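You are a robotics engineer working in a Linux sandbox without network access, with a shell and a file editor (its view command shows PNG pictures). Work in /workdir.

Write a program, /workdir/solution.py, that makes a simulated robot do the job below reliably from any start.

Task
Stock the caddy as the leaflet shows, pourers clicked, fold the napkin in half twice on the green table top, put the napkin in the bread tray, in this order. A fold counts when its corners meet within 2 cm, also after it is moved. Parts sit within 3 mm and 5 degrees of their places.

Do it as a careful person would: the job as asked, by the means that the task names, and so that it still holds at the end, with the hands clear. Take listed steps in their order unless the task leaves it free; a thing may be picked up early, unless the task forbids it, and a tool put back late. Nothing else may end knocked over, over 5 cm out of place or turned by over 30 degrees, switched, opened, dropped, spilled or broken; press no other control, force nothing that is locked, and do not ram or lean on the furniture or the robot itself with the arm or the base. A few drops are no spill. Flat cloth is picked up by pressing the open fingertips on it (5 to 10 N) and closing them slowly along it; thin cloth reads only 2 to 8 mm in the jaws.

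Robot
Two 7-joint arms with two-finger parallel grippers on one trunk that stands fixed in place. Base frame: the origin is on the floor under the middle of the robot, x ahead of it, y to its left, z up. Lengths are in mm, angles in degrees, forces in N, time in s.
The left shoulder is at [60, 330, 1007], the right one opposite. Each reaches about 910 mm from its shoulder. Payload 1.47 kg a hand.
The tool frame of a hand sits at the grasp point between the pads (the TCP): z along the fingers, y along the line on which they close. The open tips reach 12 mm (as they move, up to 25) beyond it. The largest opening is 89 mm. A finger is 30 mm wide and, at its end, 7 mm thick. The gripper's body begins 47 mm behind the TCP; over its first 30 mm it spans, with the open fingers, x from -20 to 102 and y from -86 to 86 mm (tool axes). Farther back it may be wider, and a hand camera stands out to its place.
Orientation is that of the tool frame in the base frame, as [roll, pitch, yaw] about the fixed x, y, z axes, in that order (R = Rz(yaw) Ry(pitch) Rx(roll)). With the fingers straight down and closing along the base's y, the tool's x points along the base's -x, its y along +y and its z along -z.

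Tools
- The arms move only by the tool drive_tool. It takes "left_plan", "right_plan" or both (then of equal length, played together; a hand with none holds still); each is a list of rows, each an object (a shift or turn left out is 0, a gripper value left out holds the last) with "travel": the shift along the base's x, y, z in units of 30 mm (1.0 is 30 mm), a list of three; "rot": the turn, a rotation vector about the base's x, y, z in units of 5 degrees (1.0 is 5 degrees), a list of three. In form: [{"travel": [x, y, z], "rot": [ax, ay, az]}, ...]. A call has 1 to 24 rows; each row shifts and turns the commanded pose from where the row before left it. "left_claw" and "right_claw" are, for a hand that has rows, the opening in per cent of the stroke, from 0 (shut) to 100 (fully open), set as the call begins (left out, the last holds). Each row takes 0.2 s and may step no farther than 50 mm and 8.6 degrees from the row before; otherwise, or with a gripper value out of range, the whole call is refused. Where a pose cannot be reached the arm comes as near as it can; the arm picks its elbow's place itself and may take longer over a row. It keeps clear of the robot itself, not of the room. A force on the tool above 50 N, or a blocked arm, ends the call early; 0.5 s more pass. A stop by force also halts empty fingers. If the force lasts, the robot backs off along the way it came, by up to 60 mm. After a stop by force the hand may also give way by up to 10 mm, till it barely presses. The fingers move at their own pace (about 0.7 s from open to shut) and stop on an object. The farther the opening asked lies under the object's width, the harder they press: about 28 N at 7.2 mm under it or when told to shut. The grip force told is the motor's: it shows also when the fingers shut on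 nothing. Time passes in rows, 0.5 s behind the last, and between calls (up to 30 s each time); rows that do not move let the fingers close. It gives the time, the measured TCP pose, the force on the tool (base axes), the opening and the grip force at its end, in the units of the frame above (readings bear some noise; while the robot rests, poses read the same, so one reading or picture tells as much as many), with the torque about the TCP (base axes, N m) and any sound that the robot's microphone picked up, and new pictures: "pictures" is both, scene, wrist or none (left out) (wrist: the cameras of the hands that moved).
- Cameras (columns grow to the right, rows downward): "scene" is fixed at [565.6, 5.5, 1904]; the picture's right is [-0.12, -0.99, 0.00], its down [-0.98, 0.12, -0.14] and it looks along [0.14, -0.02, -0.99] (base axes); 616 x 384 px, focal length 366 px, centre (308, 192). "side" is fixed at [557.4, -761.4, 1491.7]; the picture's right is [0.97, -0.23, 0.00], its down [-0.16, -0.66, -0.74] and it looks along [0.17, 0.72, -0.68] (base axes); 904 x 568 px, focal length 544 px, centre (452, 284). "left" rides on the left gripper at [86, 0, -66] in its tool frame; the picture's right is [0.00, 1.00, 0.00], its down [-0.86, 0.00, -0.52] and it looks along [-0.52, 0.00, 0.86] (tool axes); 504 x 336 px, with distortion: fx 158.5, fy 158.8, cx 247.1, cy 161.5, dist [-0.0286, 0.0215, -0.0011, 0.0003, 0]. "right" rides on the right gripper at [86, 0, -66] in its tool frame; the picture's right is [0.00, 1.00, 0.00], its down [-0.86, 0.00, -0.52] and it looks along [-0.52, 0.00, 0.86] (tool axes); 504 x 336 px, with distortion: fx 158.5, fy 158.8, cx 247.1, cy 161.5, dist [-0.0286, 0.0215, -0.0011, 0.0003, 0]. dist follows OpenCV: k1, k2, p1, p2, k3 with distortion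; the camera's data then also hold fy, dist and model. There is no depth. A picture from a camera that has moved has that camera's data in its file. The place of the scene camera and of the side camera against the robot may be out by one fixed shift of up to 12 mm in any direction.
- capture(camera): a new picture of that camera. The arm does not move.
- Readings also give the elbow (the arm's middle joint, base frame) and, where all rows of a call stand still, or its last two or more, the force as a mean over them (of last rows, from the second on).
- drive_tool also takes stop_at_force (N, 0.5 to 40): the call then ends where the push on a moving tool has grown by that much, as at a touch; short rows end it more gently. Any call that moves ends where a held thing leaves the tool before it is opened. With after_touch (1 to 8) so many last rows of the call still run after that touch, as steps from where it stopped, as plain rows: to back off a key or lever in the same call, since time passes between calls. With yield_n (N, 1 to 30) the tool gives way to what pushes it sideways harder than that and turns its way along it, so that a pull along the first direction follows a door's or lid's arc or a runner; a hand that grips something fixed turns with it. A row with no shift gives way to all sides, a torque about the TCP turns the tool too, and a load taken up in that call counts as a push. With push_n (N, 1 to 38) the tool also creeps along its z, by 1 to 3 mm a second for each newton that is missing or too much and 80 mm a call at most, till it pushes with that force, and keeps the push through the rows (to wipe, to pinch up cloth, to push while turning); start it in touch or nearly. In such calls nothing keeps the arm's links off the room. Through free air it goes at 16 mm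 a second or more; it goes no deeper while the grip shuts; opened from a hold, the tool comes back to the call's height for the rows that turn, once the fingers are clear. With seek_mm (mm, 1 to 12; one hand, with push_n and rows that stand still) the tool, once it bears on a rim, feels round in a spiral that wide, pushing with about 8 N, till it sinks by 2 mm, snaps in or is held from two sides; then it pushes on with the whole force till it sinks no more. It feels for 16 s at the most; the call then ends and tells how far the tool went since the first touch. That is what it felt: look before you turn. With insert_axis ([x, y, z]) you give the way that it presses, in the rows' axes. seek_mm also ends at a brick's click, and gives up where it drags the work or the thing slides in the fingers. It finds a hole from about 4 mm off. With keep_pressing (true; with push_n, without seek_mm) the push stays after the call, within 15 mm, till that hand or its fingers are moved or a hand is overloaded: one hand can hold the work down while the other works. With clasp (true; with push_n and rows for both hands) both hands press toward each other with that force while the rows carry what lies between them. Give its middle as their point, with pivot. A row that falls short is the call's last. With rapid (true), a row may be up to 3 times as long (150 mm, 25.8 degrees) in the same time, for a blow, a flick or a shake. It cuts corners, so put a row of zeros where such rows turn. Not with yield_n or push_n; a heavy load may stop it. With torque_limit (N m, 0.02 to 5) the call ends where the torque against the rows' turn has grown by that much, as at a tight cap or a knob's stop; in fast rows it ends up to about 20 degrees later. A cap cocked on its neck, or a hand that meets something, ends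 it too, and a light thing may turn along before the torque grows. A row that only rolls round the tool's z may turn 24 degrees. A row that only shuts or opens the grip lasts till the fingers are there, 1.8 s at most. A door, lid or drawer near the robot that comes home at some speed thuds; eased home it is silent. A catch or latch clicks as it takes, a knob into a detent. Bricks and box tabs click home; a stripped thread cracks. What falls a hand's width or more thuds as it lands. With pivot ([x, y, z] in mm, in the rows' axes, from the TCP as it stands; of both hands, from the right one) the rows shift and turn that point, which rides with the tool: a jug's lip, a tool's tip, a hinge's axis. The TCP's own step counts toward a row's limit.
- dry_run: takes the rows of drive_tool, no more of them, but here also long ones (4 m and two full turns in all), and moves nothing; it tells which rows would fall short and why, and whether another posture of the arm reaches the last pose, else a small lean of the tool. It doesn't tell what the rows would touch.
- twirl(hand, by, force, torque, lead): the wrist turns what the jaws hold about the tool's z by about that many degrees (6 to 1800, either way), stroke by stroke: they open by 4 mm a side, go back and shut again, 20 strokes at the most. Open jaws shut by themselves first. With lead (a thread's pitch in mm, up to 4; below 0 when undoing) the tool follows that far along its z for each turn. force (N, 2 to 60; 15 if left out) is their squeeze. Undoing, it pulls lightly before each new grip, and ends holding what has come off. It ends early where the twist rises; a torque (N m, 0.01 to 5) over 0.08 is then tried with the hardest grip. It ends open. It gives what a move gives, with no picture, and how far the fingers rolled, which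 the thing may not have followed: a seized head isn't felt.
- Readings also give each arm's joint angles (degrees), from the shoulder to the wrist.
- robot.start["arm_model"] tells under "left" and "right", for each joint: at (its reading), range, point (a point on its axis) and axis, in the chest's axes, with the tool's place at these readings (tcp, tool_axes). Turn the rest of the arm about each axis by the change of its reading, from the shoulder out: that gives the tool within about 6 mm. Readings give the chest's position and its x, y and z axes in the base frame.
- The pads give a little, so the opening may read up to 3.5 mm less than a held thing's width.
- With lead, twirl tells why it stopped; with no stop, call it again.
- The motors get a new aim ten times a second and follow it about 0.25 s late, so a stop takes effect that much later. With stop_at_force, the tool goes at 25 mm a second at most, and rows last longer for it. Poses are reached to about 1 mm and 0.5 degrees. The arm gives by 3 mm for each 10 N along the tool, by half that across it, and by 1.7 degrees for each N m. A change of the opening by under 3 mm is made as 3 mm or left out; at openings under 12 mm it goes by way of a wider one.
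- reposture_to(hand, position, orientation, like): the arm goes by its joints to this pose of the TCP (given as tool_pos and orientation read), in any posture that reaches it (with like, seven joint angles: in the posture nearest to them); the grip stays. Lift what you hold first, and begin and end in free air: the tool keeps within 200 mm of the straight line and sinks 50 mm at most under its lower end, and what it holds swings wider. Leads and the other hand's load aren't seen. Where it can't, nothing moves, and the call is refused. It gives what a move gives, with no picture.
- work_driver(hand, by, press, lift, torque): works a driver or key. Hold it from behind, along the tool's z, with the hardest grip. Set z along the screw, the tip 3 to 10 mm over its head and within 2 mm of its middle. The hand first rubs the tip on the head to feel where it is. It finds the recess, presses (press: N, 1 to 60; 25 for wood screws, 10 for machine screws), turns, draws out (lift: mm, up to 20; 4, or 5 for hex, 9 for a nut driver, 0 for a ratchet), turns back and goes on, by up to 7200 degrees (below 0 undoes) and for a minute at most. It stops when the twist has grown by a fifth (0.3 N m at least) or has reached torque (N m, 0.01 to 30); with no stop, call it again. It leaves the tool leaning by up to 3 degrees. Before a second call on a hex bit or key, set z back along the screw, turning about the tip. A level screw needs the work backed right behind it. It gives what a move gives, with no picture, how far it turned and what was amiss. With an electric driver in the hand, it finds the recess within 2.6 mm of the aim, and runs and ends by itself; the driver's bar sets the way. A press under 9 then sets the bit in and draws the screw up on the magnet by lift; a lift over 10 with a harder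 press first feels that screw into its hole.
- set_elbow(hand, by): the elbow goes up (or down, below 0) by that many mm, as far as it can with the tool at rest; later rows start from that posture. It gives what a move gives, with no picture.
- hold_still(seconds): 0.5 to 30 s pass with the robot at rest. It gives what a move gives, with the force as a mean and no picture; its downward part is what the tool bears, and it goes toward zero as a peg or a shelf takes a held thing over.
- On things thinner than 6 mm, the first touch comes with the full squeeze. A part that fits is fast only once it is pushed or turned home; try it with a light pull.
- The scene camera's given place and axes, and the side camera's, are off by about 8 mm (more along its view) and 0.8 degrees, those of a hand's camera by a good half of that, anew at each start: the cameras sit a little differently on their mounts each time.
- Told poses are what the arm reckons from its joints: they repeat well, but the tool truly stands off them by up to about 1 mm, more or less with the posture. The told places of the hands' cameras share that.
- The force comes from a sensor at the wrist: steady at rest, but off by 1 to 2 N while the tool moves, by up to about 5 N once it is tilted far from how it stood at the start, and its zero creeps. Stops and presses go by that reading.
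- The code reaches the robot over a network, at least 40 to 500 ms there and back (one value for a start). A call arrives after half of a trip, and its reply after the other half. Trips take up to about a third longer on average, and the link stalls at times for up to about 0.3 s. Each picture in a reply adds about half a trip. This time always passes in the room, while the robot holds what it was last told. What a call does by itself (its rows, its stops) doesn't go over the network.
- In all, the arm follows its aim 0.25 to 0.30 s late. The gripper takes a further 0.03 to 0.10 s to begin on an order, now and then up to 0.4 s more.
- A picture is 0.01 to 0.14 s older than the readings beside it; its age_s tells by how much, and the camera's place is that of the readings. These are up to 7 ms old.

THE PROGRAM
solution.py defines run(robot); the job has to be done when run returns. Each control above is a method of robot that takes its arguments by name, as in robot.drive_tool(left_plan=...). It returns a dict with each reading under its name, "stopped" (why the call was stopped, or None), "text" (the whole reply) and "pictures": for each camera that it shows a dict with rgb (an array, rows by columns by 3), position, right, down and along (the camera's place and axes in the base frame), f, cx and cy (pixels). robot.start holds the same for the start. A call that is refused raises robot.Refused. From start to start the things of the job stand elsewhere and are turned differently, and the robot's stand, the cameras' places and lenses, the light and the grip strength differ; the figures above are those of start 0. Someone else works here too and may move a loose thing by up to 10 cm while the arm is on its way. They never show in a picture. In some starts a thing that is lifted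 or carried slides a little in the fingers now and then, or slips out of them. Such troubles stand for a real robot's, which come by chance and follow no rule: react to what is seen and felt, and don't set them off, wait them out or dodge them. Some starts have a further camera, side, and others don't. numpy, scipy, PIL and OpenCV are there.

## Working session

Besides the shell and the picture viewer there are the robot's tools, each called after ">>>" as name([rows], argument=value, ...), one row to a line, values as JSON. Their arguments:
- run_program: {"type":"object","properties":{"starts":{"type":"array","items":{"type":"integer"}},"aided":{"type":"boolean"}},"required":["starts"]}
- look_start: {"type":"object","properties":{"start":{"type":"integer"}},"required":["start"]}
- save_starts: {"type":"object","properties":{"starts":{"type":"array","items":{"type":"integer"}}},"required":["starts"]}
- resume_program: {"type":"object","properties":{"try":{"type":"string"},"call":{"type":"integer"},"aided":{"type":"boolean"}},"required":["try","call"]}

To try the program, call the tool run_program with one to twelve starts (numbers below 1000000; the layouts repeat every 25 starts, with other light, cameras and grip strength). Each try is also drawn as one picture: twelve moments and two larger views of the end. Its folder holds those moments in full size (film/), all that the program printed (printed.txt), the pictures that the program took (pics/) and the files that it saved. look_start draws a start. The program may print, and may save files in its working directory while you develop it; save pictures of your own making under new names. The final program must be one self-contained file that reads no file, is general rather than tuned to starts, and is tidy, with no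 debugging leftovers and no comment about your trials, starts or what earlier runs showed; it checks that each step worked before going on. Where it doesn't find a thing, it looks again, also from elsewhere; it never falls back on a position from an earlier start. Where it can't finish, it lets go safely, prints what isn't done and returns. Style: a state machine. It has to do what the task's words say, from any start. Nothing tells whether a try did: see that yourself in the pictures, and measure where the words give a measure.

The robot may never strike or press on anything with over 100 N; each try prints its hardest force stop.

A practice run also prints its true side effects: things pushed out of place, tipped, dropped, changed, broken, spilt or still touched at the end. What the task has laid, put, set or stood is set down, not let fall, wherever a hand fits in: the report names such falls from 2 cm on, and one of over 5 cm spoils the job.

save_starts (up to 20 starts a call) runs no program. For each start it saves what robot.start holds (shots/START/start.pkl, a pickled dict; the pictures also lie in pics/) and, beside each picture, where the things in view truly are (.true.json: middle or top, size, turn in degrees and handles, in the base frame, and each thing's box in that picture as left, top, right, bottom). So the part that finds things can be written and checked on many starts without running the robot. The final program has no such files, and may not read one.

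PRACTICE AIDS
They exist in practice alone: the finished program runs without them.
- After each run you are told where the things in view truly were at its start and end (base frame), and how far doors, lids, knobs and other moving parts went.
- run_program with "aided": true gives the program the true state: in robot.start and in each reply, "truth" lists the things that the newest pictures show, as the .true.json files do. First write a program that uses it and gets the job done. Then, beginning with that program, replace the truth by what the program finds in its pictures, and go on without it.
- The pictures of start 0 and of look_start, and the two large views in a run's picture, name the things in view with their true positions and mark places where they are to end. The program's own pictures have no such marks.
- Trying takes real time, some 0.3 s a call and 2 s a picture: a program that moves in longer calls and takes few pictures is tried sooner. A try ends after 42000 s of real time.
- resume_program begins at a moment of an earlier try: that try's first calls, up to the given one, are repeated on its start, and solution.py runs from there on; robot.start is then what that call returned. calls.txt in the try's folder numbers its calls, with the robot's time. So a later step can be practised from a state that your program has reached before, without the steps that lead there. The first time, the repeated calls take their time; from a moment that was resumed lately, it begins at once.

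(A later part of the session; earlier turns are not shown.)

```bash
cd /workdir; mkdir -p dev view; cat > dev/ov.py <<'E'
import pickle, json, numpy as np, cv2
from PIL import Image
for s in range(25):
    d=pickle.load(open(f'shots/{s}/start.pkl','rb'))
    T={}
    for c in d['pictures']:
        for t in json.load(open(f'shots/{s}/pics/000_{c}.true.json'))['things']:
            T.setdefault((t['name'],tuple(t.get('centre',t.get('top')))),t)
    print('---',s,list(d['pictures']),d['left_tool_pos'],d['right_tool_pos'], d['pictures']['scene']['position'],d['pictures']['scene']['f'], d['chest position'])
    print('; '.join(f"{n}{[int(v) for v in c]} {t.get('size')} y{t.get('yaw')}" for (n,c),t in sorted(T.items()) if n!='napkin'))
    for (n,c),t in T.items():
        if n=='napkin': print('nap',t['corners'])
ims=[pickle.load(open(f'shots/{s}/start.pkl','rb'))['pictures']['scene']['rgb'] for s in range(25)]
for k in range(3):
    sel=ims[k*9:(k+1)*9]
    while len(sel)<9: sel.append(np.zeros_like(ims[0]))
    Image.fromarray(np.vstack([np.hstack(sel[i*3:i*3+3]) for i in range(3)])).save(f'view/scenes{k}.png')
E
python3 dev/ov.py
```

```text
--- 0 ['scene', 'right', 'left', 'side'] [437.8, 150.4, 1070.0] [405.0, -223.9, 1079.1] [ 565.6    5.5 1904. ] 366.5 [-0.0, 0.1, 1006.9]
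bread tray[760, 420, 746] [223.0, 223.0] y-80.0; green table top[925, 100, 740] [1380.0, 840.0] y-90.0; number stand[679, -226, 800] [34.0, 34.0, 120.0] y-114.0; oil bottle[706, -123, 790] [45.0, 45.0, 100.0] y-102.0; pepper shaker[618, -257, 772] [36.0, 36.0, 65.0] y-88.0; pourer[554, -150, 760] [24.0, 24.0, 40.0] y-65.0; pourer[626, -168, 760] [24.0, 24.0, 40.0] y-90.0; salt shaker[623, -99, 772] [36.0, 36.0, 65.0] y-64.0; table number[658, -436, 769] [44.0, 21.0, 58.0] y-109.0; toothpick cover[543, -253, 756] [36.0, 36.0, 33.0] y-99.0; toothpick pot[645, -377, 767] [30.0, 30.0, 55.0] y-102.0; vinegar bottle[758, -397, 790] [45.0, 45.0, 100.0] y-83.0
nap [[903.0, 270.0, 741.0], [561.0, 279.0, 741.0], [559.0, -65.0, 741.0], [900.0, -73.0, 741.0]]
--- 1 ['scene', 'right', 'left', 'side'] [432.5, 163.8, 992.7] [394.1, -242.3, 1084.9] [4.5910e+02 1.2000e+00 1.9052e+03] 411.7 [-0.0, 0.1, 1006.9]
bread tray[699, 458, 746] [223.0, 223.0] y-95.0; green table top[925, 100, 740] [1380.0, 840.0] y-90.0; number stand[693, -235, 800] [34.0, 34.0, 120.0] y-97.0; oil bottle[688, -119, 790] [45.0, 45.0, 100.0] y-58.0; pepper shaker[609, -238, 772] [36.0, 36.0, 65.0] y-92.0; pourer[532, -54, 760] [24.0, 24.0, 40.0] y-73.0; pourer[606, -174, 760] [24.0, 24.0, 40.0] y-69.0; salt shaker[600, -109, 772] [36.0, 36.0, 65.0] y-78.0; table number[591, -366, 769] [44.0, 21.0, 58.0] y-98.0; toothpick cover[543, -265, 756] [36.0, 36.0, 33.0] y-79.0; toothpick pot[682, -391, 767] [30.0, 30.0, 55.0] y-113.0; vinegar bottle[680, -325, 790] [45.0, 45.0, 100.0] y-113.0
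nap [[903.0, 270.0, 741.0], [561.0, 279.0, 741.0], [559.0, -65.0, 741.0], [900.0, -73.0, 741.0]]
--- 2 ['scene', 'right', 'left', 'side'] [437.4, 150.6, 1005.7] [511.7, -211.6, 995.5] [ 469.6  343.2 1861.2] 352.5 [-0.0, 0.1, 1007.0]
bread tray[758, 450, 746] [223.0, 223.0] y-61.0; cruet caddy[810, -225, 751] [190.0, 124.0, 22.0] y-90.0; green table top[925, 100, 740] [1380.0, 840.0] y-90.0; number stand[689, -235, 800] [34.0, 34.0, 120.0] y-101.0; oil bottle[684, -150, 790] [45.0, 45.0, 100.0] y-110.0; pepper shaker[616, -231, 772] [36.0, 36.0, 65.0] y-91.0; pourer[530, -165, 760] [24.0, 24.0, 40.0] y-88.0; pourer[551, -112, 760] [24.0, 24.0, 40.0] y-89.0; salt shaker[605, -158, 772] [36.0, 36.0, 65.0] y-121.0; table number[580, -384, 769] [44.0, 21.0, 58.0] y-102.0; toothpick cover[547, -262, 756] [36.0, 36.0, 33.0] y-81.0; toothpick pot[629, -294, 767] [30.0, 30.0, 55.0] y-70.0; vinegar bottle[701, -313, 790] [45.0, 45.0, 100.0] y-85.0
nap [[903.0, 270.0, 741.0], [561.0, 279.0, 741.0], [559.0, -65.0, 741.0], [900.0, -73.0, 741.0]]
--- 3 ['scene', 'right', 'left', 'side'] [447.1, 118.5, 1043.1] [325.6, -629.8, 1015.0] [ 409.2  -14.5 2013.5] 474.5 [0.0, -0.0, 1007.0]
bread tray[765, 440, 746] [223.0, 223.0] y-75.0; green table top[925, 100, 740] [1380.0, 840.0] y-90.0; number stand[682, -261, 800] [34.0, 34.0, 120.0] y-76.0; oil bottle[683, -133, 790] [45.0, 45.0, 100.0] y-88.0; pepper shaker[613, -246, 772] [36.0, 36.0, 65.0] y-96.0; pourer[544, -128, 760] [24.0, 24.0, 40.0] y-58.0; pourer[627, -92, 760] [24.0, 24.0, 40.0] y-118.0; salt shaker[625, -149, 772] [36.0, 36.0, 65.0] y-98.0; table number[596, -400, 769] [44.0, 21.0, 58.0] y-79.0; toothpick cover[543, -240, 756] [36.0, 36.0, 33.0] y-103.0; toothpick pot[671, -358, 767] [30.0, 30.0, 55.0] y-83.0; vinegar bottle[764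, -376, 790] [45.0, 45.0, 100.0] y-102.0
nap [[903.0, 270.0, 741.0], [561.0, 279.0, 741.0], [559.0, -65.0, 741.0], [900.0, -73.0, 741.0]]
--- 4 ['scene', 'right', 'left', 'side'] [435.1, 157.0, 1043.7] [422.3, -188.3, 1085.4] [ 328.9  274.5 1842.2] 414.8 [-0.1, 0.0, 1007.0]
bread tray[721, 447, 746] [223.0, 223.0] y-98.0; green table top[925, 100, 740] [1380.0, 840.0] y-90.0; number stand[704, -211, 800] [34.0, 34.0, 120.0] y-106.0; oil bottle[675, -139, 790] [45.0, 45.0, 100.0] y-67.0; pepper shaker[678, -285, 772] [36.0, 36.0, 65.0] y-95.0; pourer[526, -97, 760] [24.0, 24.0, 40.0] y-83.0; pourer[546, -164, 760] [24.0, 24.0, 40.0] y-88.0; salt shaker[609, -137, 772] [36.0, 36.0, 65.0] y-83.0; table number[552, -400, 769] [44.0, 21.0, 58.0] y-77.0; toothpick cover[545, -236, 756] [36.0, 36.0, 33.0] y-103.0; toothpick pot[621, -260, 767] [30.0, 30.0, 55.0] y-106.0; vinegar bottle[691, -348, 790] [45.0, 45.0, 100.0] y-100.0
nap [[903.0, 270.0, 741.0], [561.0, 279.0, 741.0], [559.0, -65.0, 741.0], [900.0, -73.0, 741.0]]
--- 5 ['scene', 'right', 'left', 'side'] [446.7, 121.1, 1058.6] [321.7, -632.9, 1010.7] [ 442.2  109.2 2031.9] 525.3 [0.0, -0.1, 1007.0]
bread tray[751, 496, 746] [223.0, 223.0] y-60.0; green table top[925, 100, 740] [1380.0, 840.0] y-90.0; number stand[696, -189, 800] [34.0, 34.0, 120.0] y-60.0; oil bottle[689, -120, 790] [45.0, 45.0, 100.0] y-99.0; pepper shaker[622, -223, 772] [36.0, 36.0, 65.0] y-94.0; pourer[547, -144, 760] [24.0, 24.0, 40.0] y-106.0; pourer[602, -173, 760] [24.0, 24.0, 40.0] y-99.0; salt shaker[604, -99, 772] [36.0, 36.0, 65.0] y-99.0; table number[562, -402, 769] [44.0, 21.0, 58.0] y-117.0; toothpick cover[611, -289, 756] [36.0, 36.0, 33.0] y-111.0; toothpick pot[635, -391, 767] [30.0, 30.0, 55.0] y-84.0; vinegar bottle[741, -389, 790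] [45.0, 45.0, 100.0] y-87.0
nap [[903.0, 270.0, 741.0], [561.0, 279.0, 741.0], [559.0, -65.0, 741.0], [900.0, -73.0, 741.0]]
--- 6 ['scene', 'right', 'left', 'side'] [446.5, 120.9, 990.3] [385.1, -256.6, 1089.9] [ 466.6   97.8 1940.5] 449.3 [0.3, -0.1, 1007.1]
bread tray[697, 468, 746] [223.0, 223.0] y-57.0; green table top[925, 100, 740] [1380.0, 840.0] y-90.0; number stand[693, -234, 800] [34.0, 34.0, 120.0] y-87.0; oil bottle[675, -168, 790] [45.0, 45.0, 100.0] y-110.0; pepper shaker[609, -225, 772] [36.0, 36.0, 65.0] y-90.0; pourer[536, -131, 760] [24.0, 24.0, 40.0] y-65.0; pourer[669, -103, 760] [24.0, 24.0, 40.0] y-117.0; salt shaker[605, -148, 772] [36.0, 36.0, 65.0] y-107.0; table number[660, -442, 769] [44.0, 21.0, 58.0] y-125.0; toothpick cover[598, -297, 756] [36.0, 36.0, 33.0] y-83.0; toothpick pot[674, -369, 767] [30.0, 30.0, 55.0] y-85.0; vinegar bottle[683, -303, 790] [45.0, 45.0, 100.0] y-126.0
nap [[903.0, 270.0, 741.0], [561.0, 279.0, 741.0], [559.0, -65.0, 741.0], [900.0, -73.0, 741.0]]
--- 7 ['scene', 'right', 'left', 'side'] [442.2, 136.6, 1013.9] [392.6, -245.2, 1090.1] [ 510.1  130.1 1922.6] 387.7 [0.0, -0.1, 1007.1]
bread tray[748, 453, 746] [223.0, 223.0] y-122.0; green table top[925, 100, 740] [1380.0, 840.0] y-90.0; number stand[675, -200, 800] [34.0, 34.0, 120.0] y-77.0; oil bottle[693, -120, 790] [45.0, 45.0, 100.0] y-74.0; pepper shaker[709, -285, 772] [36.0, 36.0, 65.0] y-106.0; pourer[527, -85, 760] [24.0, 24.0, 40.0] y-101.0; pourer[579, -225, 760] [24.0, 24.0, 40.0] y-83.0; salt shaker[623, -131, 772] [36.0, 36.0, 65.0] y-104.0; table number[569, -405, 769] [44.0, 21.0, 58.0] y-92.0; toothpick cover[625, -313, 756] [36.0, 36.0, 33.0] y-63.0; toothpick pot[634, -377, 767] [30.0, 30.0, 55.0] y-91.0; vinegar bottle[770, -376, 790] [45.0, 45.0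, 100.0] y-105.0
nap [[903.0, 270.0, 741.0], [561.0, 279.0, 741.0], [559.0, -65.0, 741.0], [900.0, -73.0, 741.0]]
--- 8 ['scene', 'right', 'left', 'side'] [560.0, 206.4, 981.6] [567.5, -290.3, 998.4] [ 430.9  320.4 1876. ] 353.1 [-0.0, -0.1, 1007.1]
bread tray[702, 464, 746] [223.0, 223.0] y-59.0; bread tray[702, 464, 757] [235.0, 235.0, 35.0] y-59.0; cruet caddy[810, -225, 751] [190.0, 124.0, 22.0] y-90.0; green table top[925, 100, 740] [1380.0, 840.0] y-90.0; number stand[706, -209, 800] [34.0, 34.0, 120.0] y-123.0; oil bottle[701, -128, 790] [45.0, 45.0, 100.0] y-67.0; pepper shaker[635, -216, 772] [36.0, 36.0, 65.0] y-80.0; pourer[575, -158, 760] [24.0, 24.0, 40.0] y-92.0; pourer[627, -158, 760] [24.0, 24.0, 40.0] y-99.0; salt shaker[610, -98, 772] [36.0, 36.0, 65.0] y-101.0; table number[596, -332, 769] [44.0, 21.0, 58.0] y-78.0; toothpick cover[558, -262, 756] [36.0, 36.0, 33.0] y-69.0; toothpick pot[705, -415, 767] [30.0, 30.0, 55.0] y-119.0; vinegar bottle[694, -297, 790] [45.0, 45.0, 100.0] y-63.0
nap [[903.0, 270.0, 741.0], [561.0, 279.0, 741.0], [559.0, -65.0, 741.0], [900.0, -73.0, 741.0]]
--- 9 ['scene', 'right', 'left', 'side'] [451.3, 103.6, 1031.7] [442.7, -278.2, 998.5] [ 378.    29.9 1844.5] 384.9 [-0.1, -0.1, 1006.9]
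bread tray[761, 437, 746] [223.0, 223.0] y-90.0; cruet caddy[810, -225, 751] [190.0, 124.0, 22.0] y-90.0; green table top[925, 100, 740] [1380.0, 840.0] y-90.0; number stand[694, -274, 800] [34.0, 34.0, 120.0] y-79.0; oil bottle[677, -164, 790] [45.0, 45.0, 100.0] y-106.0; pepper shaker[696, -355, 772] [36.0, 36.0, 65.0] y-82.0; pourer[538, -122, 760] [24.0, 24.0, 40.0] y-71.0; pourer[571, -288, 760] [24.0, 24.0, 40.0] y-107.0; salt shaker[612, -141, 772] [36.0, 36.0, 65.0] y-99.0; table number[575, -419, 769] [44.0, 21.0, 58.0] y-93.0; toothpick cover[629, -332, 756] [36.0, 36.0, 33.0] y-96.0; toothpick pot[630, -248, 767] [30.0, 30.0, 55.0] y-99.0; vinegar bottle[767, -370, 790] [45.0, 45.0, 100.0] y-77.0
nap [[903.0, 270.0, 741.0], [561.0, 279.0, 741.0], [559.0, -65.0, 741.0], [900.0, -73.0, 741.0]]
--- 10 ['scene', 'right', 'left', 'side'] [446.6, 118.2, 1036.0] [323.7, -631.7, 1055.2] [ 510.6 -157.7 2033.8] 403.5 [0.0, -0.0, 1007.0]
bread tray[658, 450, 746] [223.0, 223.0] y-102.0; green table top[925, 100, 740] [1380.0, 840.0] y-90.0; number stand[694, -216, 800] [34.0, 34.0, 120.0] y-94.0; oil bottle[704, -147, 790] [45.0, 45.0, 100.0] y-105.0; pepper shaker[626, -204, 772] [36.0, 36.0, 65.0] y-115.0; pourer[540, -77, 760] [24.0, 24.0, 40.0] y-75.0; pourer[624, -270, 760] [24.0, 24.0, 40.0] y-121.0; salt shaker[599, -95, 772] [36.0, 36.0, 65.0] y-77.0; table number[586, -377, 769] [44.0, 21.0, 58.0] y-59.0; toothpick cover[536, -270, 756] [36.0, 36.0, 33.0] y-80.0; toothpick pot[736, -406, 767] [30.0, 30.0, 55.0] y-81.0; vinegar bottle[686, -330, 790] [45.0, 45.0, 100.0] y-77.0
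nap [[903.0, 270.0, 741.0], [561.0, 279.0, 741.0], [559.0, -65.0, 741.0], [900.0, -73.0, 741.0]]
--- 11 ['scene', 'right', 'left', 'side'] [449.4, 108.7, 1004.9] [327.9, -627.5, 1071.3] [ 397.  -212.7 1994.7] 409.6 [-0.2, -0.0, 1007.1]
bread tray[729, 456, 746] [223.0, 223.0] y-66.0; green table top[925, 100, 740] [1380.0, 840.0] y-90.0; number stand[699, -227, 800] [34.0, 34.0, 120.0] y-63.0; oil bottle[690, -159, 790] [45.0, 45.0, 100.0] y-90.0; pepper shaker[626, -239, 772] [36.0, 36.0, 65.0] y-87.0; pourer[562, -108, 760] [24.0, 24.0, 40.0] y-123.0; pourer[620, -89, 760] [24.0, 24.0, 40.0] y-96.0; salt shaker[631, -151, 772] [36.0, 36.0, 65.0] y-102.0; table number[550, -330, 769] [44.0, 21.0, 58.0] y-80.0; toothpick cover[552, -262, 756] [36.0, 36.0, 33.0] y-89.0; toothpick pot[631, -311, 767] [30.0, 30.0, 55.0] y-120.0; vinegar bottle[693, -313, 790] [45.0, 45.0, 100.0] y-90.0
nap [[903.0, 270.0, 741.0], [561.0, 279.0, 741.0], [559.0, -65.0, 741.0], [900.0, -73.0, 741.0]]
--- 12 ['scene', 'right', 'left', 'side'] [378.5, 100.4, 1065.2] [327.0, -628.7, 1088.3] [ 256.7   86.6 1965.1] 523.1 [0.1, 0.1, 1007.1]
bread tray[734, 454, 746] [223.0, 223.0] y-95.0; green table top[925, 100, 740] [1380.0, 840.0] y-90.0; number stand[674, -245, 800] [34.0, 34.0, 120.0] y-104.0; oil bottle[707, -158, 790] [45.0, 45.0, 100.0] y-91.0; pepper shaker[619, -231, 772] [36.0, 36.0, 65.0] y-94.0; pourer[529, -85, 760] [24.0, 24.0, 40.0] y-96.0; pourer[543, -166, 760] [24.0, 24.0, 40.0] y-108.0; salt shaker[627, -130, 772] [36.0, 36.0, 65.0] y-107.0; table number[661, -436, 769] [44.0, 21.0, 58.0] y-93.0; toothpick cover[537, -251, 756] [36.0, 36.0, 33.0] y-77.0; toothpick pot[634, -321, 767] [30.0, 30.0, 55.0] y-64.0; vinegar bottle[703, -340, 790] [45.0, 45.0, 100.0] y-73.0
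nap [[903.0, 270.0, 741.0], [561.0, 279.0, 741.0], [559.0, -65.0, 741.0], [900.0, -73.0, 741.0]]
--- 13 ['scene', 'right', 'left', 'side'] [442.3, 136.2, 991.7] [318.0, -636.1, 1055.8] [ 544.9   28.4 2038.4] 431.3 [-0.2, 0.1, 1007.0]
bread tray[677, 437, 746] [223.0, 223.0] y-84.0; green table top[925, 100, 740] [1380.0, 840.0] y-90.0; number stand[684, -271, 800] [34.0, 34.0, 120.0] y-73.0; oil bottle[700, -143, 790] [45.0, 45.0, 100.0] y-111.0; pepper shaker[695, -334, 772] [36.0, 36.0, 65.0] y-78.0; pourer[550, -86, 760] [24.0, 24.0, 40.0] y-119.0; pourer[605, -88, 760] [24.0, 24.0, 40.0] y-118.0; salt shaker[609, -176, 772] [36.0, 36.0, 65.0] y-76.0; table number[597, -433, 769] [44.0, 21.0, 58.0] y-75.0; toothpick cover[621, -336, 756] [36.0, 36.0, 33.0] y-88.0; toothpick pot[671, -409, 767] [30.0, 30.0, 55.0] y-113.0; vinegar bottle[765, -389, 790] [45.0, 45.0, 100.0] y-76.0
nap [[903.0, 270.0, 741.0], [561.0, 279.0, 741.0], [559.0, -65.0, 741.0], [900.0, -73.0, 741.0]]
--- 14 ['scene', 'right', 'left', 'side'] [446.1, 122.5, 995.6] [481.9, -256.2, 1012.5] [ 469.1  294.2 1891.7] 380.4 [-0.0, -0.2, 1007.0]
bread tray[754, 460, 746] [223.0, 223.0] y-67.0; cruet caddy[810, -225, 751] [190.0, 124.0, 22.0] y-90.0; green table top[925, 100, 740] [1380.0, 840.0] y-90.0; number stand[692, -208, 800] [34.0, 34.0, 120.0] y-109.0; oil bottle[693, -115, 790] [45.0, 45.0, 100.0] y-101.0; pepper shaker[612, -232, 772] [36.0, 36.0, 65.0] y-103.0; pourer[538, -229, 760] [24.0, 24.0, 40.0] y-81.0; pourer[593, -88, 760] [24.0, 24.0, 40.0] y-78.0; salt shaker[607, -142, 772] [36.0, 36.0, 65.0] y-66.0; table number[541, -374, 769] [44.0, 21.0, 58.0] y-95.0; toothpick cover[601, -301, 756] [36.0, 36.0, 33.0] y-84.0; toothpick pot[621, -372, 767] [30.0, 30.0, 55.0] y-94.0; vinegar bottle[682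, -349, 790] [45.0, 45.0, 100.0] y-114.0
nap [[903.0, 270.0, 741.0], [561.0, 279.0, 741.0], [559.0, -65.0, 741.0], [900.0, -73.0, 741.0]]
--- 15 ['scene', 'right', 'left', 'side'] [435.0, 157.8, 1027.0] [321.4, -633.1, 1027.5] [ 300.8 -232.6 1940.4] 502.7 [-0.0, 0.0, 1006.9]
bread tray[686, 413, 746] [223.0, 223.0] y-93.0; green table top[925, 100, 740] [1380.0, 840.0] y-90.0; number stand[675, -276, 800] [34.0, 34.0, 120.0] y-81.0; oil bottle[703, -136, 790] [45.0, 45.0, 100.0] y-79.0; pepper shaker[604, -222, 772] [36.0, 36.0, 65.0] y-90.0; pourer[568, -134, 760] [24.0, 24.0, 40.0] y-60.0; pourer[613, -154, 760] [24.0, 24.0, 40.0] y-94.0; salt shaker[676, -212, 772] [36.0, 36.0, 65.0] y-83.0; table number[630, -424, 769] [44.0, 21.0, 58.0] y-102.0; toothpick cover[543, -237, 756] [36.0, 36.0, 33.0] y-89.0; toothpick pot[631, -344, 767] [30.0, 30.0, 55.0] y-103.0; vinegar bottle[748, -394, 790] [45.0, 45.0, 100.0] y-117.0
nap [[903.0, 270.0, 741.0], [561.0, 279.0, 741.0], [559.0, -65.0, 741.0], [900.0, -73.0, 741.0]]
--- 16 ['scene', 'right', 'left', 'side'] [451.4, 103.0, 1048.5] [328.4, -627.0, 1015.4] [ 414.5  183.3 2011.4] 478.3 [0.1, 0.1, 1006.9]
bread tray[754, 486, 746] [223.0, 223.0] y-60.0; green table top[925, 100, 740] [1380.0, 840.0] y-90.0; number stand[701, -303, 800] [34.0, 34.0, 120.0] y-102.0; oil bottle[696, -167, 790] [45.0, 45.0, 100.0] y-82.0; pepper shaker[608, -146, 772] [36.0, 36.0, 65.0] y-53.0; pourer[526, -80, 760] [24.0, 24.0, 40.0] y-85.0; pourer[548, -260, 760] [24.0, 24.0, 40.0] y-58.0; salt shaker[700, -103, 772] [36.0, 36.0, 65.0] y-82.0; table number[573, -319, 769] [44.0, 21.0, 58.0] y-71.0; toothpick cover[637, -313, 756] [36.0, 36.0, 33.0] y-106.0; toothpick pot[625, -230, 767] [30.0, 30.0, 55.0] y-74.0; vinegar bottle[702, -368, 790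] [45.0, 45.0, 100.0] y-98.0
nap [[903.0, 270.0, 741.0], [561.0, 279.0, 741.0], [559.0, -65.0, 741.0], [900.0, -73.0, 741.0]]
--- 17 ['scene', 'right', 'left', 'side'] [451.2, 103.0, 1039.1] [327.9, -627.4, 979.7] [ 469.2  359.2 1948.6] 343.0 [-0.0, 0.1, 1007.1]
bread tray[691, 455, 746] [223.0, 223.0] y-103.0; green table top[925, 100, 740] [1380.0, 840.0] y-90.0; number stand[706, -224, 800] [34.0, 34.0, 120.0] y-67.0; oil bottle[695, -109, 790] [45.0, 45.0, 100.0] y-76.0; pepper shaker[619, -238, 772] [36.0, 36.0, 65.0] y-94.0; pourer[543, -99, 760] [24.0, 24.0, 40.0] y-125.0; pourer[625, -117, 760] [24.0, 24.0, 40.0] y-71.0; salt shaker[632, -168, 772] [36.0, 36.0, 65.0] y-88.0; table number[551, -360, 769] [44.0, 21.0, 58.0] y-76.0; toothpick cover[550, -249, 756] [36.0, 36.0, 33.0] y-86.0; toothpick pot[614, -329, 767] [30.0, 30.0, 55.0] y-100.0; vinegar bottle[687, -322, 790] [45.0, 45.0, 100.0] y-97.0
nap [[903.0, 270.0, 741.0], [561.0, 279.0, 741.0], [559.0, -65.0, 741.0], [900.0, -73.0, 741.0]]
--- 18 ['scene', 'right', 'left', 'side'] [494.0, 202.9, 989.0] [322.7, -632.3, 1037.5] [ 445.5  104.7 1989.2] 476.6 [-0.1, 0.1, 1006.9]
bread tray[742, 435, 746] [223.0, 223.0] y-90.0; bread tray[742, 435, 757] [235.0, 235.0, 35.0] y-90.0; green table top[925, 100, 740] [1380.0, 840.0] y-90.0; number stand[694, -293, 800] [34.0, 34.0, 120.0] y-74.0; oil bottle[679, -146, 790] [45.0, 45.0, 100.0] y-103.0; pepper shaker[691, -212, 772] [36.0, 36.0, 65.0] y-112.0; pourer[533, -68, 760] [24.0, 24.0, 40.0] y-66.0; pourer[539, -129, 760] [24.0, 24.0, 40.0] y-91.0; salt shaker[608, -149, 772] [36.0, 36.0, 65.0] y-88.0; table number[675, -444, 769] [44.0, 21.0, 58.0] y-87.0; toothpick cover[669, -375, 756] [36.0, 36.0, 33.0] y-104.0; toothpick pot[602, -289, 767] [30.0, 30.0, 55.0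] y-90.0; vinegar bottle[738, -375, 790] [45.0, 45.0, 100.0] y-56.0
nap [[903.0, 270.0, 741.0], [561.0, 279.0, 741.0], [559.0, -65.0, 741.0], [900.0, -73.0, 741.0]]
--- 19 ['scene', 'right', 'left', 'side'] [434.6, 159.8, 1028.7] [463.6, -293.0, 985.9] [ 289.3   59.7 1829.7] 454.4 [0.0, -0.0, 1007.1]
bread tray[734, 463, 746] [223.0, 223.0] y-76.0; cruet caddy[810, -225, 751] [190.0, 124.0, 22.0] y-90.0; green table top[925, 100, 740] [1380.0, 840.0] y-90.0; number stand[689, -260, 800] [34.0, 34.0, 120.0] y-76.0; oil bottle[707, -167, 790] [45.0, 45.0, 100.0] y-91.0; pepper shaker[673, -319, 772] [36.0, 36.0, 65.0] y-88.0; pourer[588, -133, 760] [24.0, 24.0, 40.0] y-125.0; pourer[602, -269, 760] [24.0, 24.0, 40.0] y-55.0; salt shaker[645, -97, 772] [36.0, 36.0, 65.0] y-64.0; table number[607, -357, 769] [44.0, 21.0, 58.0] y-92.0; toothpick cover[537, -256, 756] [36.0, 36.0, 33.0] y-93.0; toothpick pot[610, -215, 767] [30.0, 30.0, 55.0] y-88.0; vinegar bottle[716, -377, 790] [45.0, 45.0, 100.0] y-94.0
nap [[903.0, 270.0, 741.0], [561.0, 279.0, 741.0], [559.0, -65.0, 741.0], [900.0, -73.0, 741.0]]
--- 20 ['scene', 'right', 'left', 'side'] [382.6, 86.3, 1067.0] [376.3, -270.9, 1090.0] [ 308.8  126.5 2202.5] 509.6 [0.2, 0.0, 1007.0]
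bread tray[656, 431, 746] [223.0, 223.0] y-104.0; green table top[925, 100, 740] [1380.0, 840.0] y-90.0; number stand[688, -244, 800] [34.0, 34.0, 120.0] y-123.0; oil bottle[681, -145, 790] [45.0, 45.0, 100.0] y-83.0; pepper shaker[691, -330, 772] [36.0, 36.0, 65.0] y-88.0; pourer[616, -204, 760] [24.0, 24.0, 40.0] y-97.0; pourer[631, -298, 760] [24.0, 24.0, 40.0] y-98.0; salt shaker[600, -128, 772] [36.0, 36.0, 65.0] y-108.0; table number[571, -273, 769] [44.0, 21.0, 58.0] y-87.0; toothpick cover[620, -367, 756] [36.0, 36.0, 33.0] y-108.0; toothpick pot[713, -396, 767] [30.0, 30.0, 55.0] y-90.0; vinegar bottle[771, -377, 790] [45.0, 45.0, 100.0] y-99.0
nap [[903.0, 270.0, 741.0], [561.0, 279.0, 741.0], [559.0, -65.0, 741.0], [900.0, -73.0, 741.0]]
--- 21 ['scene', 'right', 'left', 'side'] [432.0, 165.8, 1058.2] [534.1, -237.9, 988.5] [ 530.7   98.5 1894.4] 379.0 [-0.1, 0.1, 1007.0]
bread tray[697, 461, 746] [223.0, 223.0] y-79.0; cruet caddy[810, -225, 751] [190.0, 124.0, 22.0] y-90.0; green table top[925, 100, 740] [1380.0, 840.0] y-90.0; number stand[688, -194, 800] [34.0, 34.0, 120.0] y-112.0; oil bottle[677, -123, 790] [45.0, 45.0, 100.0] y-106.0; pepper shaker[610, -234, 772] [36.0, 36.0, 65.0] y-72.0; pourer[534, -239, 760] [24.0, 24.0, 40.0] y-86.0; pourer[557, -84, 760] [24.0, 24.0, 40.0] y-78.0; salt shaker[608, -147, 772] [36.0, 36.0, 65.0] y-71.0; table number[580, -414, 769] [44.0, 21.0, 58.0] y-83.0; toothpick cover[594, -306, 756] [36.0, 36.0, 33.0] y-92.0; toothpick pot[651, -396, 767] [30.0, 30.0, 55.0] y-113.0; vinegar bottle[676, -311, 790] [45.0, 45.0, 100.0] y-64.0
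nap [[903.0, 270.0, 741.0], [561.0, 279.0, 741.0], [559.0, -65.0, 741.0], [900.0, -73.0, 741.0]]
--- 22 ['scene', 'right', 'left', 'side'] [421.7, 190.5, 1022.6] [401.6, -231.2, 1090.3] [ 272.8  125.  1880.3] 432.5 [0.0, -0.1, 1006.8]
bread tray[686, 449, 746] [223.0, 223.0] y-59.0; green table top[925, 100, 740] [1380.0, 840.0] y-90.0; number stand[690, -244, 800] [34.0, 34.0, 120.0] y-118.0; oil bottle[679, -138, 790] [45.0, 45.0, 100.0] y-94.0; pepper shaker[605, -195, 772] [36.0, 36.0, 65.0] y-95.0; pourer[538, -15, 760] [24.0, 24.0, 40.0] y-65.0; pourer[545, -112, 760] [24.0, 24.0, 40.0] y-92.0; salt shaker[602, -106, 772] [36.0, 36.0, 65.0] y-82.0; table number[596, -360, 769] [44.0, 21.0, 58.0] y-99.0; toothpick cover[580, -258, 756] [36.0, 36.0, 33.0] y-90.0; toothpick pot[632, -295, 767] [30.0, 30.0, 55.0] y-98.0; vinegar bottle[701, -324, 790] [45.0, 45.0, 100.0] y-123.0
nap [[903.0, 270.0, 741.0], [561.0, 279.0, 741.0], [559.0, -65.0, 741.0], [900.0, -73.0, 741.0]]
--- 23 ['scene', 'right', 'left', 'side'] [453.8, 89.9, 1044.1] [408.8, -215.5, 1089.6] [ 420.1  127.  1836.3] 361.1 [-0.0, -0.1, 1007.0]
bread tray[659, 433, 746] [223.0, 223.0] y-99.0; green table top[925, 100, 740] [1380.0, 840.0] y-90.0; number stand[676, -231, 800] [34.0, 34.0, 120.0] y-83.0; oil bottle[687, -143, 790] [45.0, 45.0, 100.0] y-113.0; pepper shaker[619, -235, 772] [36.0, 36.0, 65.0] y-90.0; pourer[531, -132, 760] [24.0, 24.0, 40.0] y-82.0; pourer[593, -98, 760] [24.0, 24.0, 40.0] y-52.0; salt shaker[613, -178, 772] [36.0, 36.0, 65.0] y-104.0; table number[539, -239, 769] [44.0, 21.0, 58.0] y-103.0; toothpick cover[598, -308, 756] [36.0, 36.0, 33.0] y-104.0; toothpick pot[611, -369, 767] [30.0, 30.0, 55.0] y-95.0; vinegar bottle[697, -352, 790] [45.0, 45.0, 100.0] y-99.0
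nap [[903.0, 270.0, 741.0], [561.0, 279.0, 741.0], [559.0, -65.0, 741.0], [900.0, -73.0, 741.0]]
--- 24 ['scene', 'right', 'left', 'side'] [429.6, 171.9, 1060.9] [321.0, -634.0, 1046.5] [ 409.  -268.2 2002.1] 390.2 [-0.1, -0.1, 1007.0]
bread tray[750, 485, 746] [223.0, 223.0] y-67.0; green table top[925, 100, 740] [1380.0, 840.0] y-90.0; number stand[684, -276, 800] [34.0, 34.0, 120.0] y-118.0; oil bottle[673, -163, 790] [45.0, 45.0, 100.0] y-103.0; pepper shaker[610, -236, 772] [36.0, 36.0, 65.0] y-97.0; pourer[527, -134, 760] [24.0, 24.0, 40.0] y-80.0; pourer[531, -213, 760] [24.0, 24.0, 40.0] y-78.0; salt shaker[601, -146, 772] [36.0, 36.0, 65.0] y-91.0; table number[549, -386, 769] [44.0, 21.0, 58.0] y-112.0; toothpick cover[624, -299, 756] [36.0, 36.0, 33.0] y-82.0; toothpick pot[625, -377, 767] [30.0, 30.0, 55.0] y-117.0; vinegar bottle[740, -361, 790] [45.0, 45.0, 100.0] y-101.0
nap [[903.0, 270.0, 741.0], [561.0, 279.0, 741.0], [559.0, -65.0, 741.0], [900.0, -73.0, 741.0]]
```

View /workdir/view/scenes0.png

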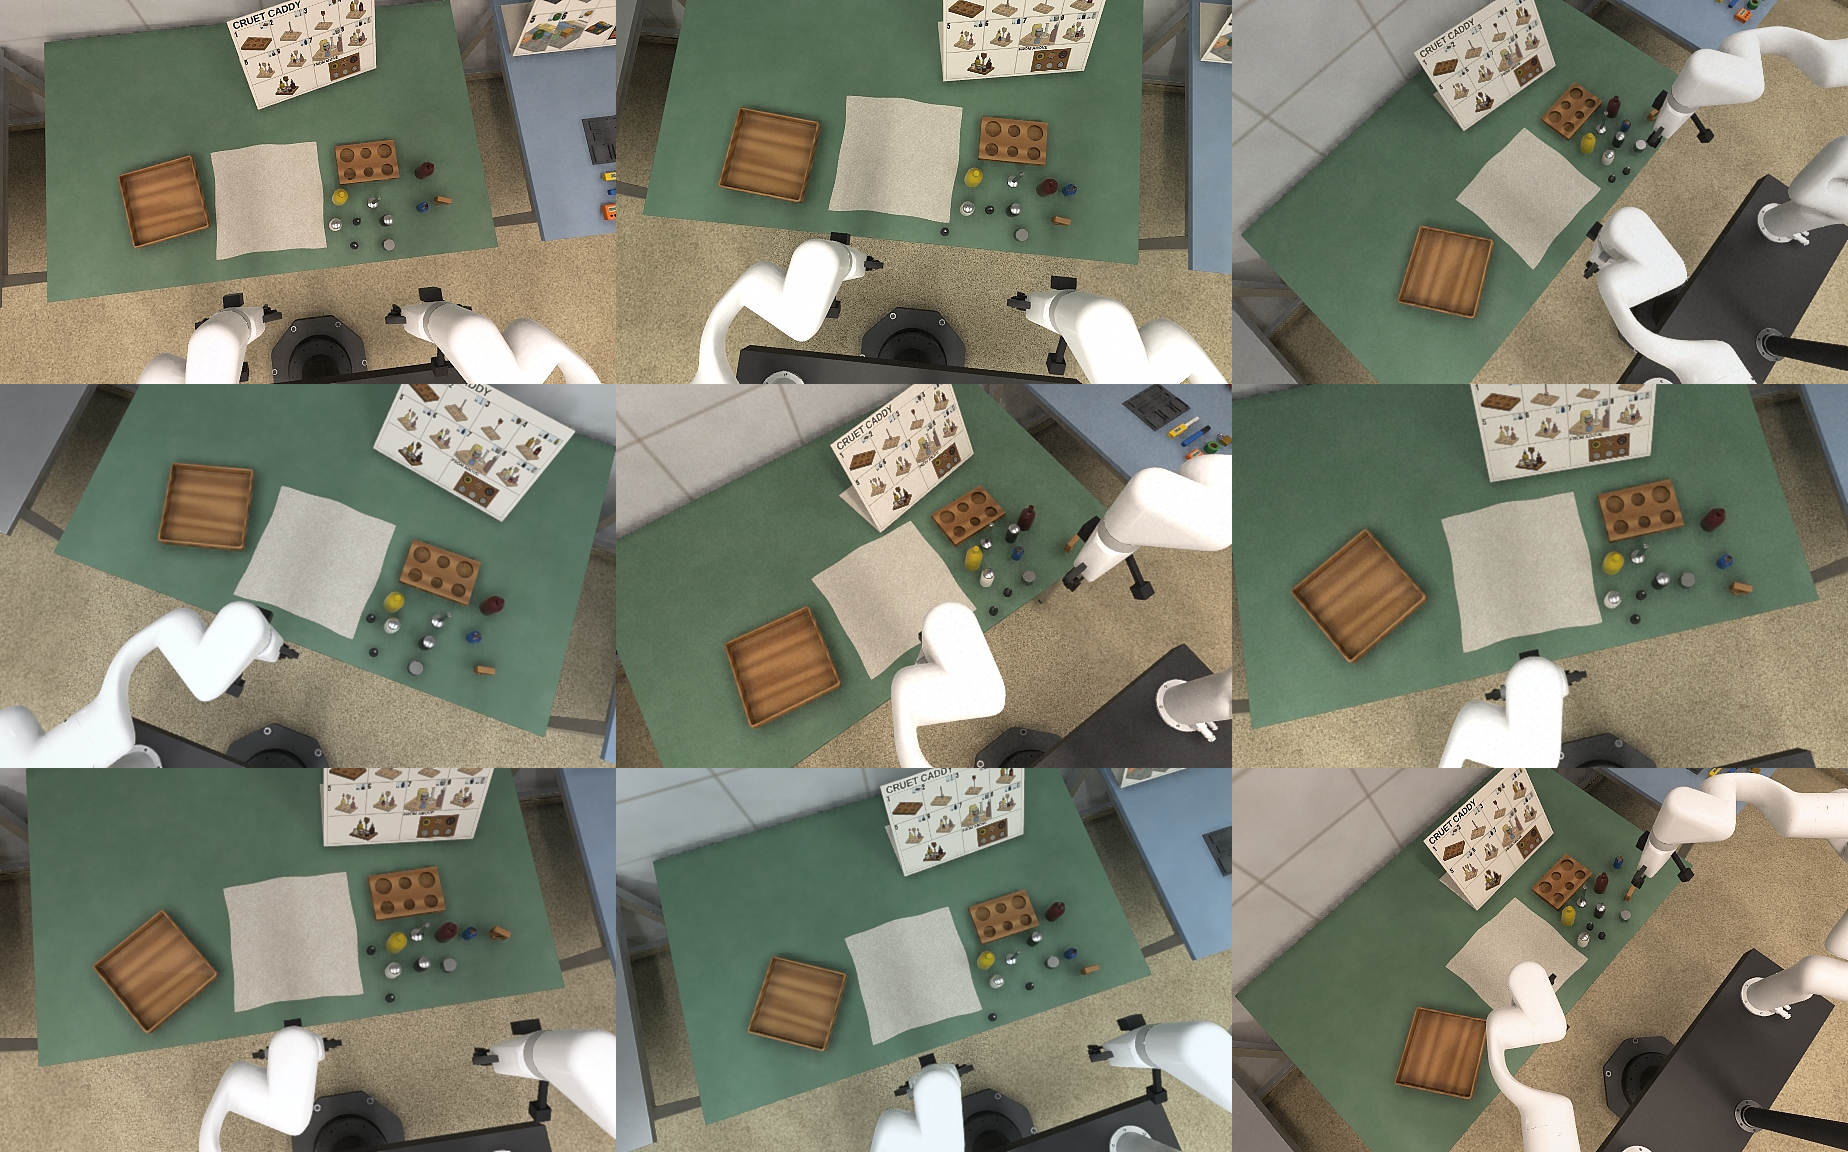

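```bash
cd /workdir; python3 -c "
import pickle,cv2,numpy as np
from PIL import Image
d=pickle.load(open('shots/0/start.pkl','rb'))
im=d['pictures']['side']['rgb']
Image.fromarray(im[110:390,560:870]).resize((1240,1120),Image.LANCZOS).save('view/leaf.png')
Image.fromarray(im[290:550,340:600]).resize((1040,1040),Image.LANCZOS).save('view/parts.png')
"
```

```text
(no output)
```

View /workdir/view/leaf.png

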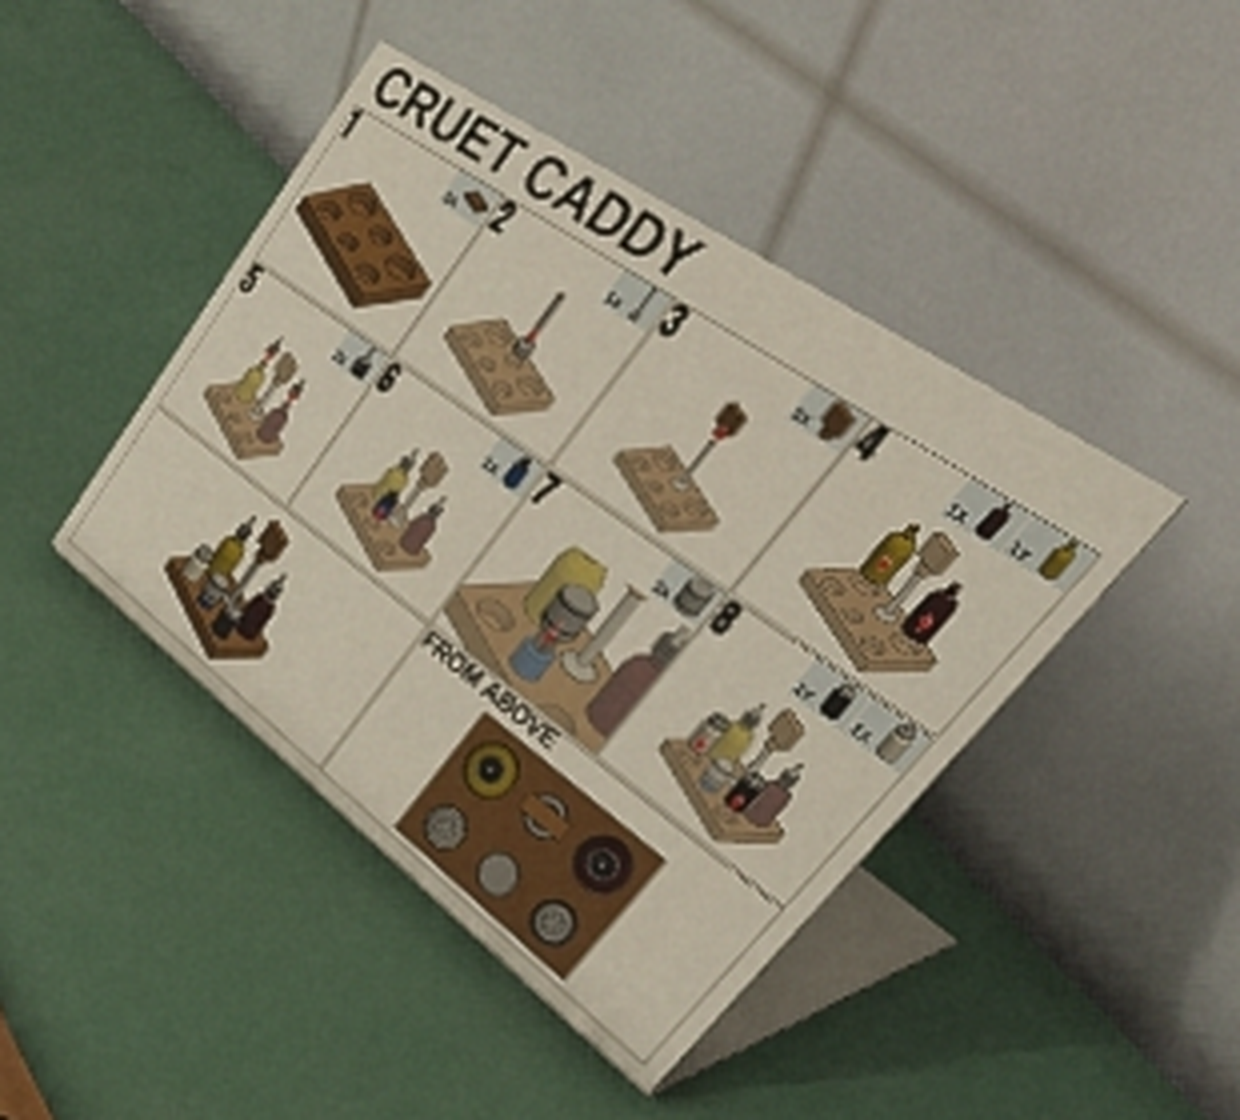

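View /workdir/view/parts.png

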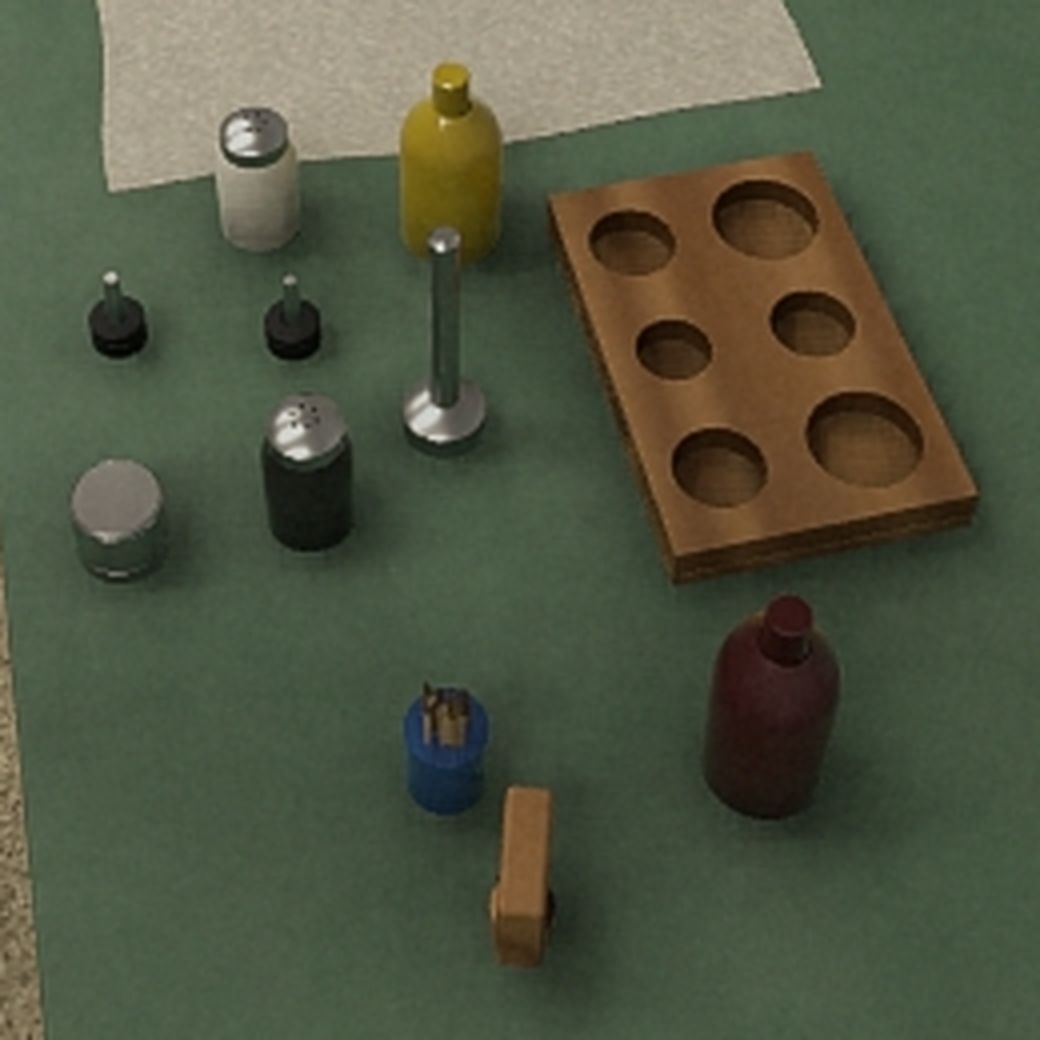

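```bash
cd /workdir; cat > dev/leaf.py <<'E'
import pickle, numpy as np, cv2
from PIL import Image
out=[]
for s in range(25):
    d=pickle.load(open(f'shots/{s}/start.pkl','rb'))
    p=d['pictures']['side']
    print(s,p['position'],p['along'],p['f'],p['rgb'].shape)
    out.append(cv2.resize(p['rgb'],(616,388),interpolation=cv2.INTER_AREA))
for k in range(3):
    sel=out[k*9:(k+1)*9]
    while len(sel)<9: sel.append(np.zeros_like(out[0]))
    Image.fromarray(np.vstack([np.hstack(sel[i*3:i*3+3]) for i in range(3)])).save(f'view/sides{k}.png')
E
python3 dev/leaf.py
```

```text
0 [ 557.4 -761.4 1491.7] [ 0.1717  0.7172 -0.6754] 543.9 (568, 904, 3)
1 [ 585.1 -600.1 1670.7] [ 0.1881  0.54   -0.8204] 482.9 (568, 904, 3)
2 [ 455.3  907.9 1463.2] [ 0.3292 -0.7022 -0.6313] 661.6 (568, 904, 3)
3 [ 480.7 1125.  1833.9] [ 0.1282 -0.7055 -0.697 ] 780.3 (568, 904, 3)
4 [ 397.4 -751.8 1420.9] [ 0.296   0.7303 -0.6157] 569.8 (568, 904, 3)
5 [ 223.7 -866.2 2050.2] [ 0.3035  0.5609 -0.7702] 780.3 (568, 904, 3)
6 [ 446.8 -561.4 1713.1] [ 0.3258  0.4615 -0.8252] 556.0 (568, 904, 3)
7 [ 325.  -568.1 1617.3] [ 0.406   0.4876 -0.7729] 536.7 (568, 904, 3)
8 [  409.1 -1024.   1666. ] [ 0.243   0.7546 -0.6095] 780.3 (568, 904, 3)
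9 [ 403.2 -699.2 1974. ] [ 0.2359  0.4987 -0.8341] 668.0 (568, 904, 3)
10 [ 173.3 -624.8 1741.4] [ 0.4142  0.5223 -0.7454] 721.2 (568, 904, 3)
11 [  53.2 -792.  2026.2] [ 0.4338  0.5123 -0.7412] 780.3 (568, 904, 3)
12 [ 390.7 -903.2 1567. ] [ 0.2618  0.7422 -0.6169] 691.3 (568, 904, 3)
13 [  589.4 -1015.   1490.4] [ 0.0081  0.8332 -0.5529] 735.2 (568, 904, 3)
14 [ 397.9 -658.6 1536.7] [ 0.3358  0.6204 -0.7087] 543.2 (568, 904, 3)
15 [ 455.2  863.  1499.9] [ 0.1631 -0.7336 -0.6598] 612.6 (568, 904, 3)
16 [ 262.9 -690.4 1732.6] [ 0.3896  0.5751 -0.7194] 707.4 (568, 904, 3)
17 [ 496.6 -874.4 1619.4] [ 0.1874  0.7332 -0.6537] 691.0 (568, 904, 3)
18 [ 538.1 -953.1 1534.8] [ 0.0331  0.7872 -0.6159] 648.6 (568, 904, 3)
19 [ 652.1  972.9 1380.2] [ 0.0091 -0.794  -0.6079] 582.0 (568, 904, 3)
20 [  437.  -1252.5  2052.4] [ 0.1757  0.7112 -0.6806] 780.3 (568, 904, 3)
21 [ 361.6  793.7 1533.4] [ 0.2879 -0.6663 -0.6878] 592.1 (568, 904, 3)
22 [ 472.3 -501.  1739.6] [ 0.3035  0.4054 -0.8623] 523.5 (568, 904, 3)
23 [ 600.4  766.3 1587.2] [ 0.0588 -0.6351 -0.7702] 504.1 (568, 904, 3)
24 [ 304.  -764.4 1699.3] [ 0.3426  0.6144 -0.7107] 648.4 (568, 904, 3)
```

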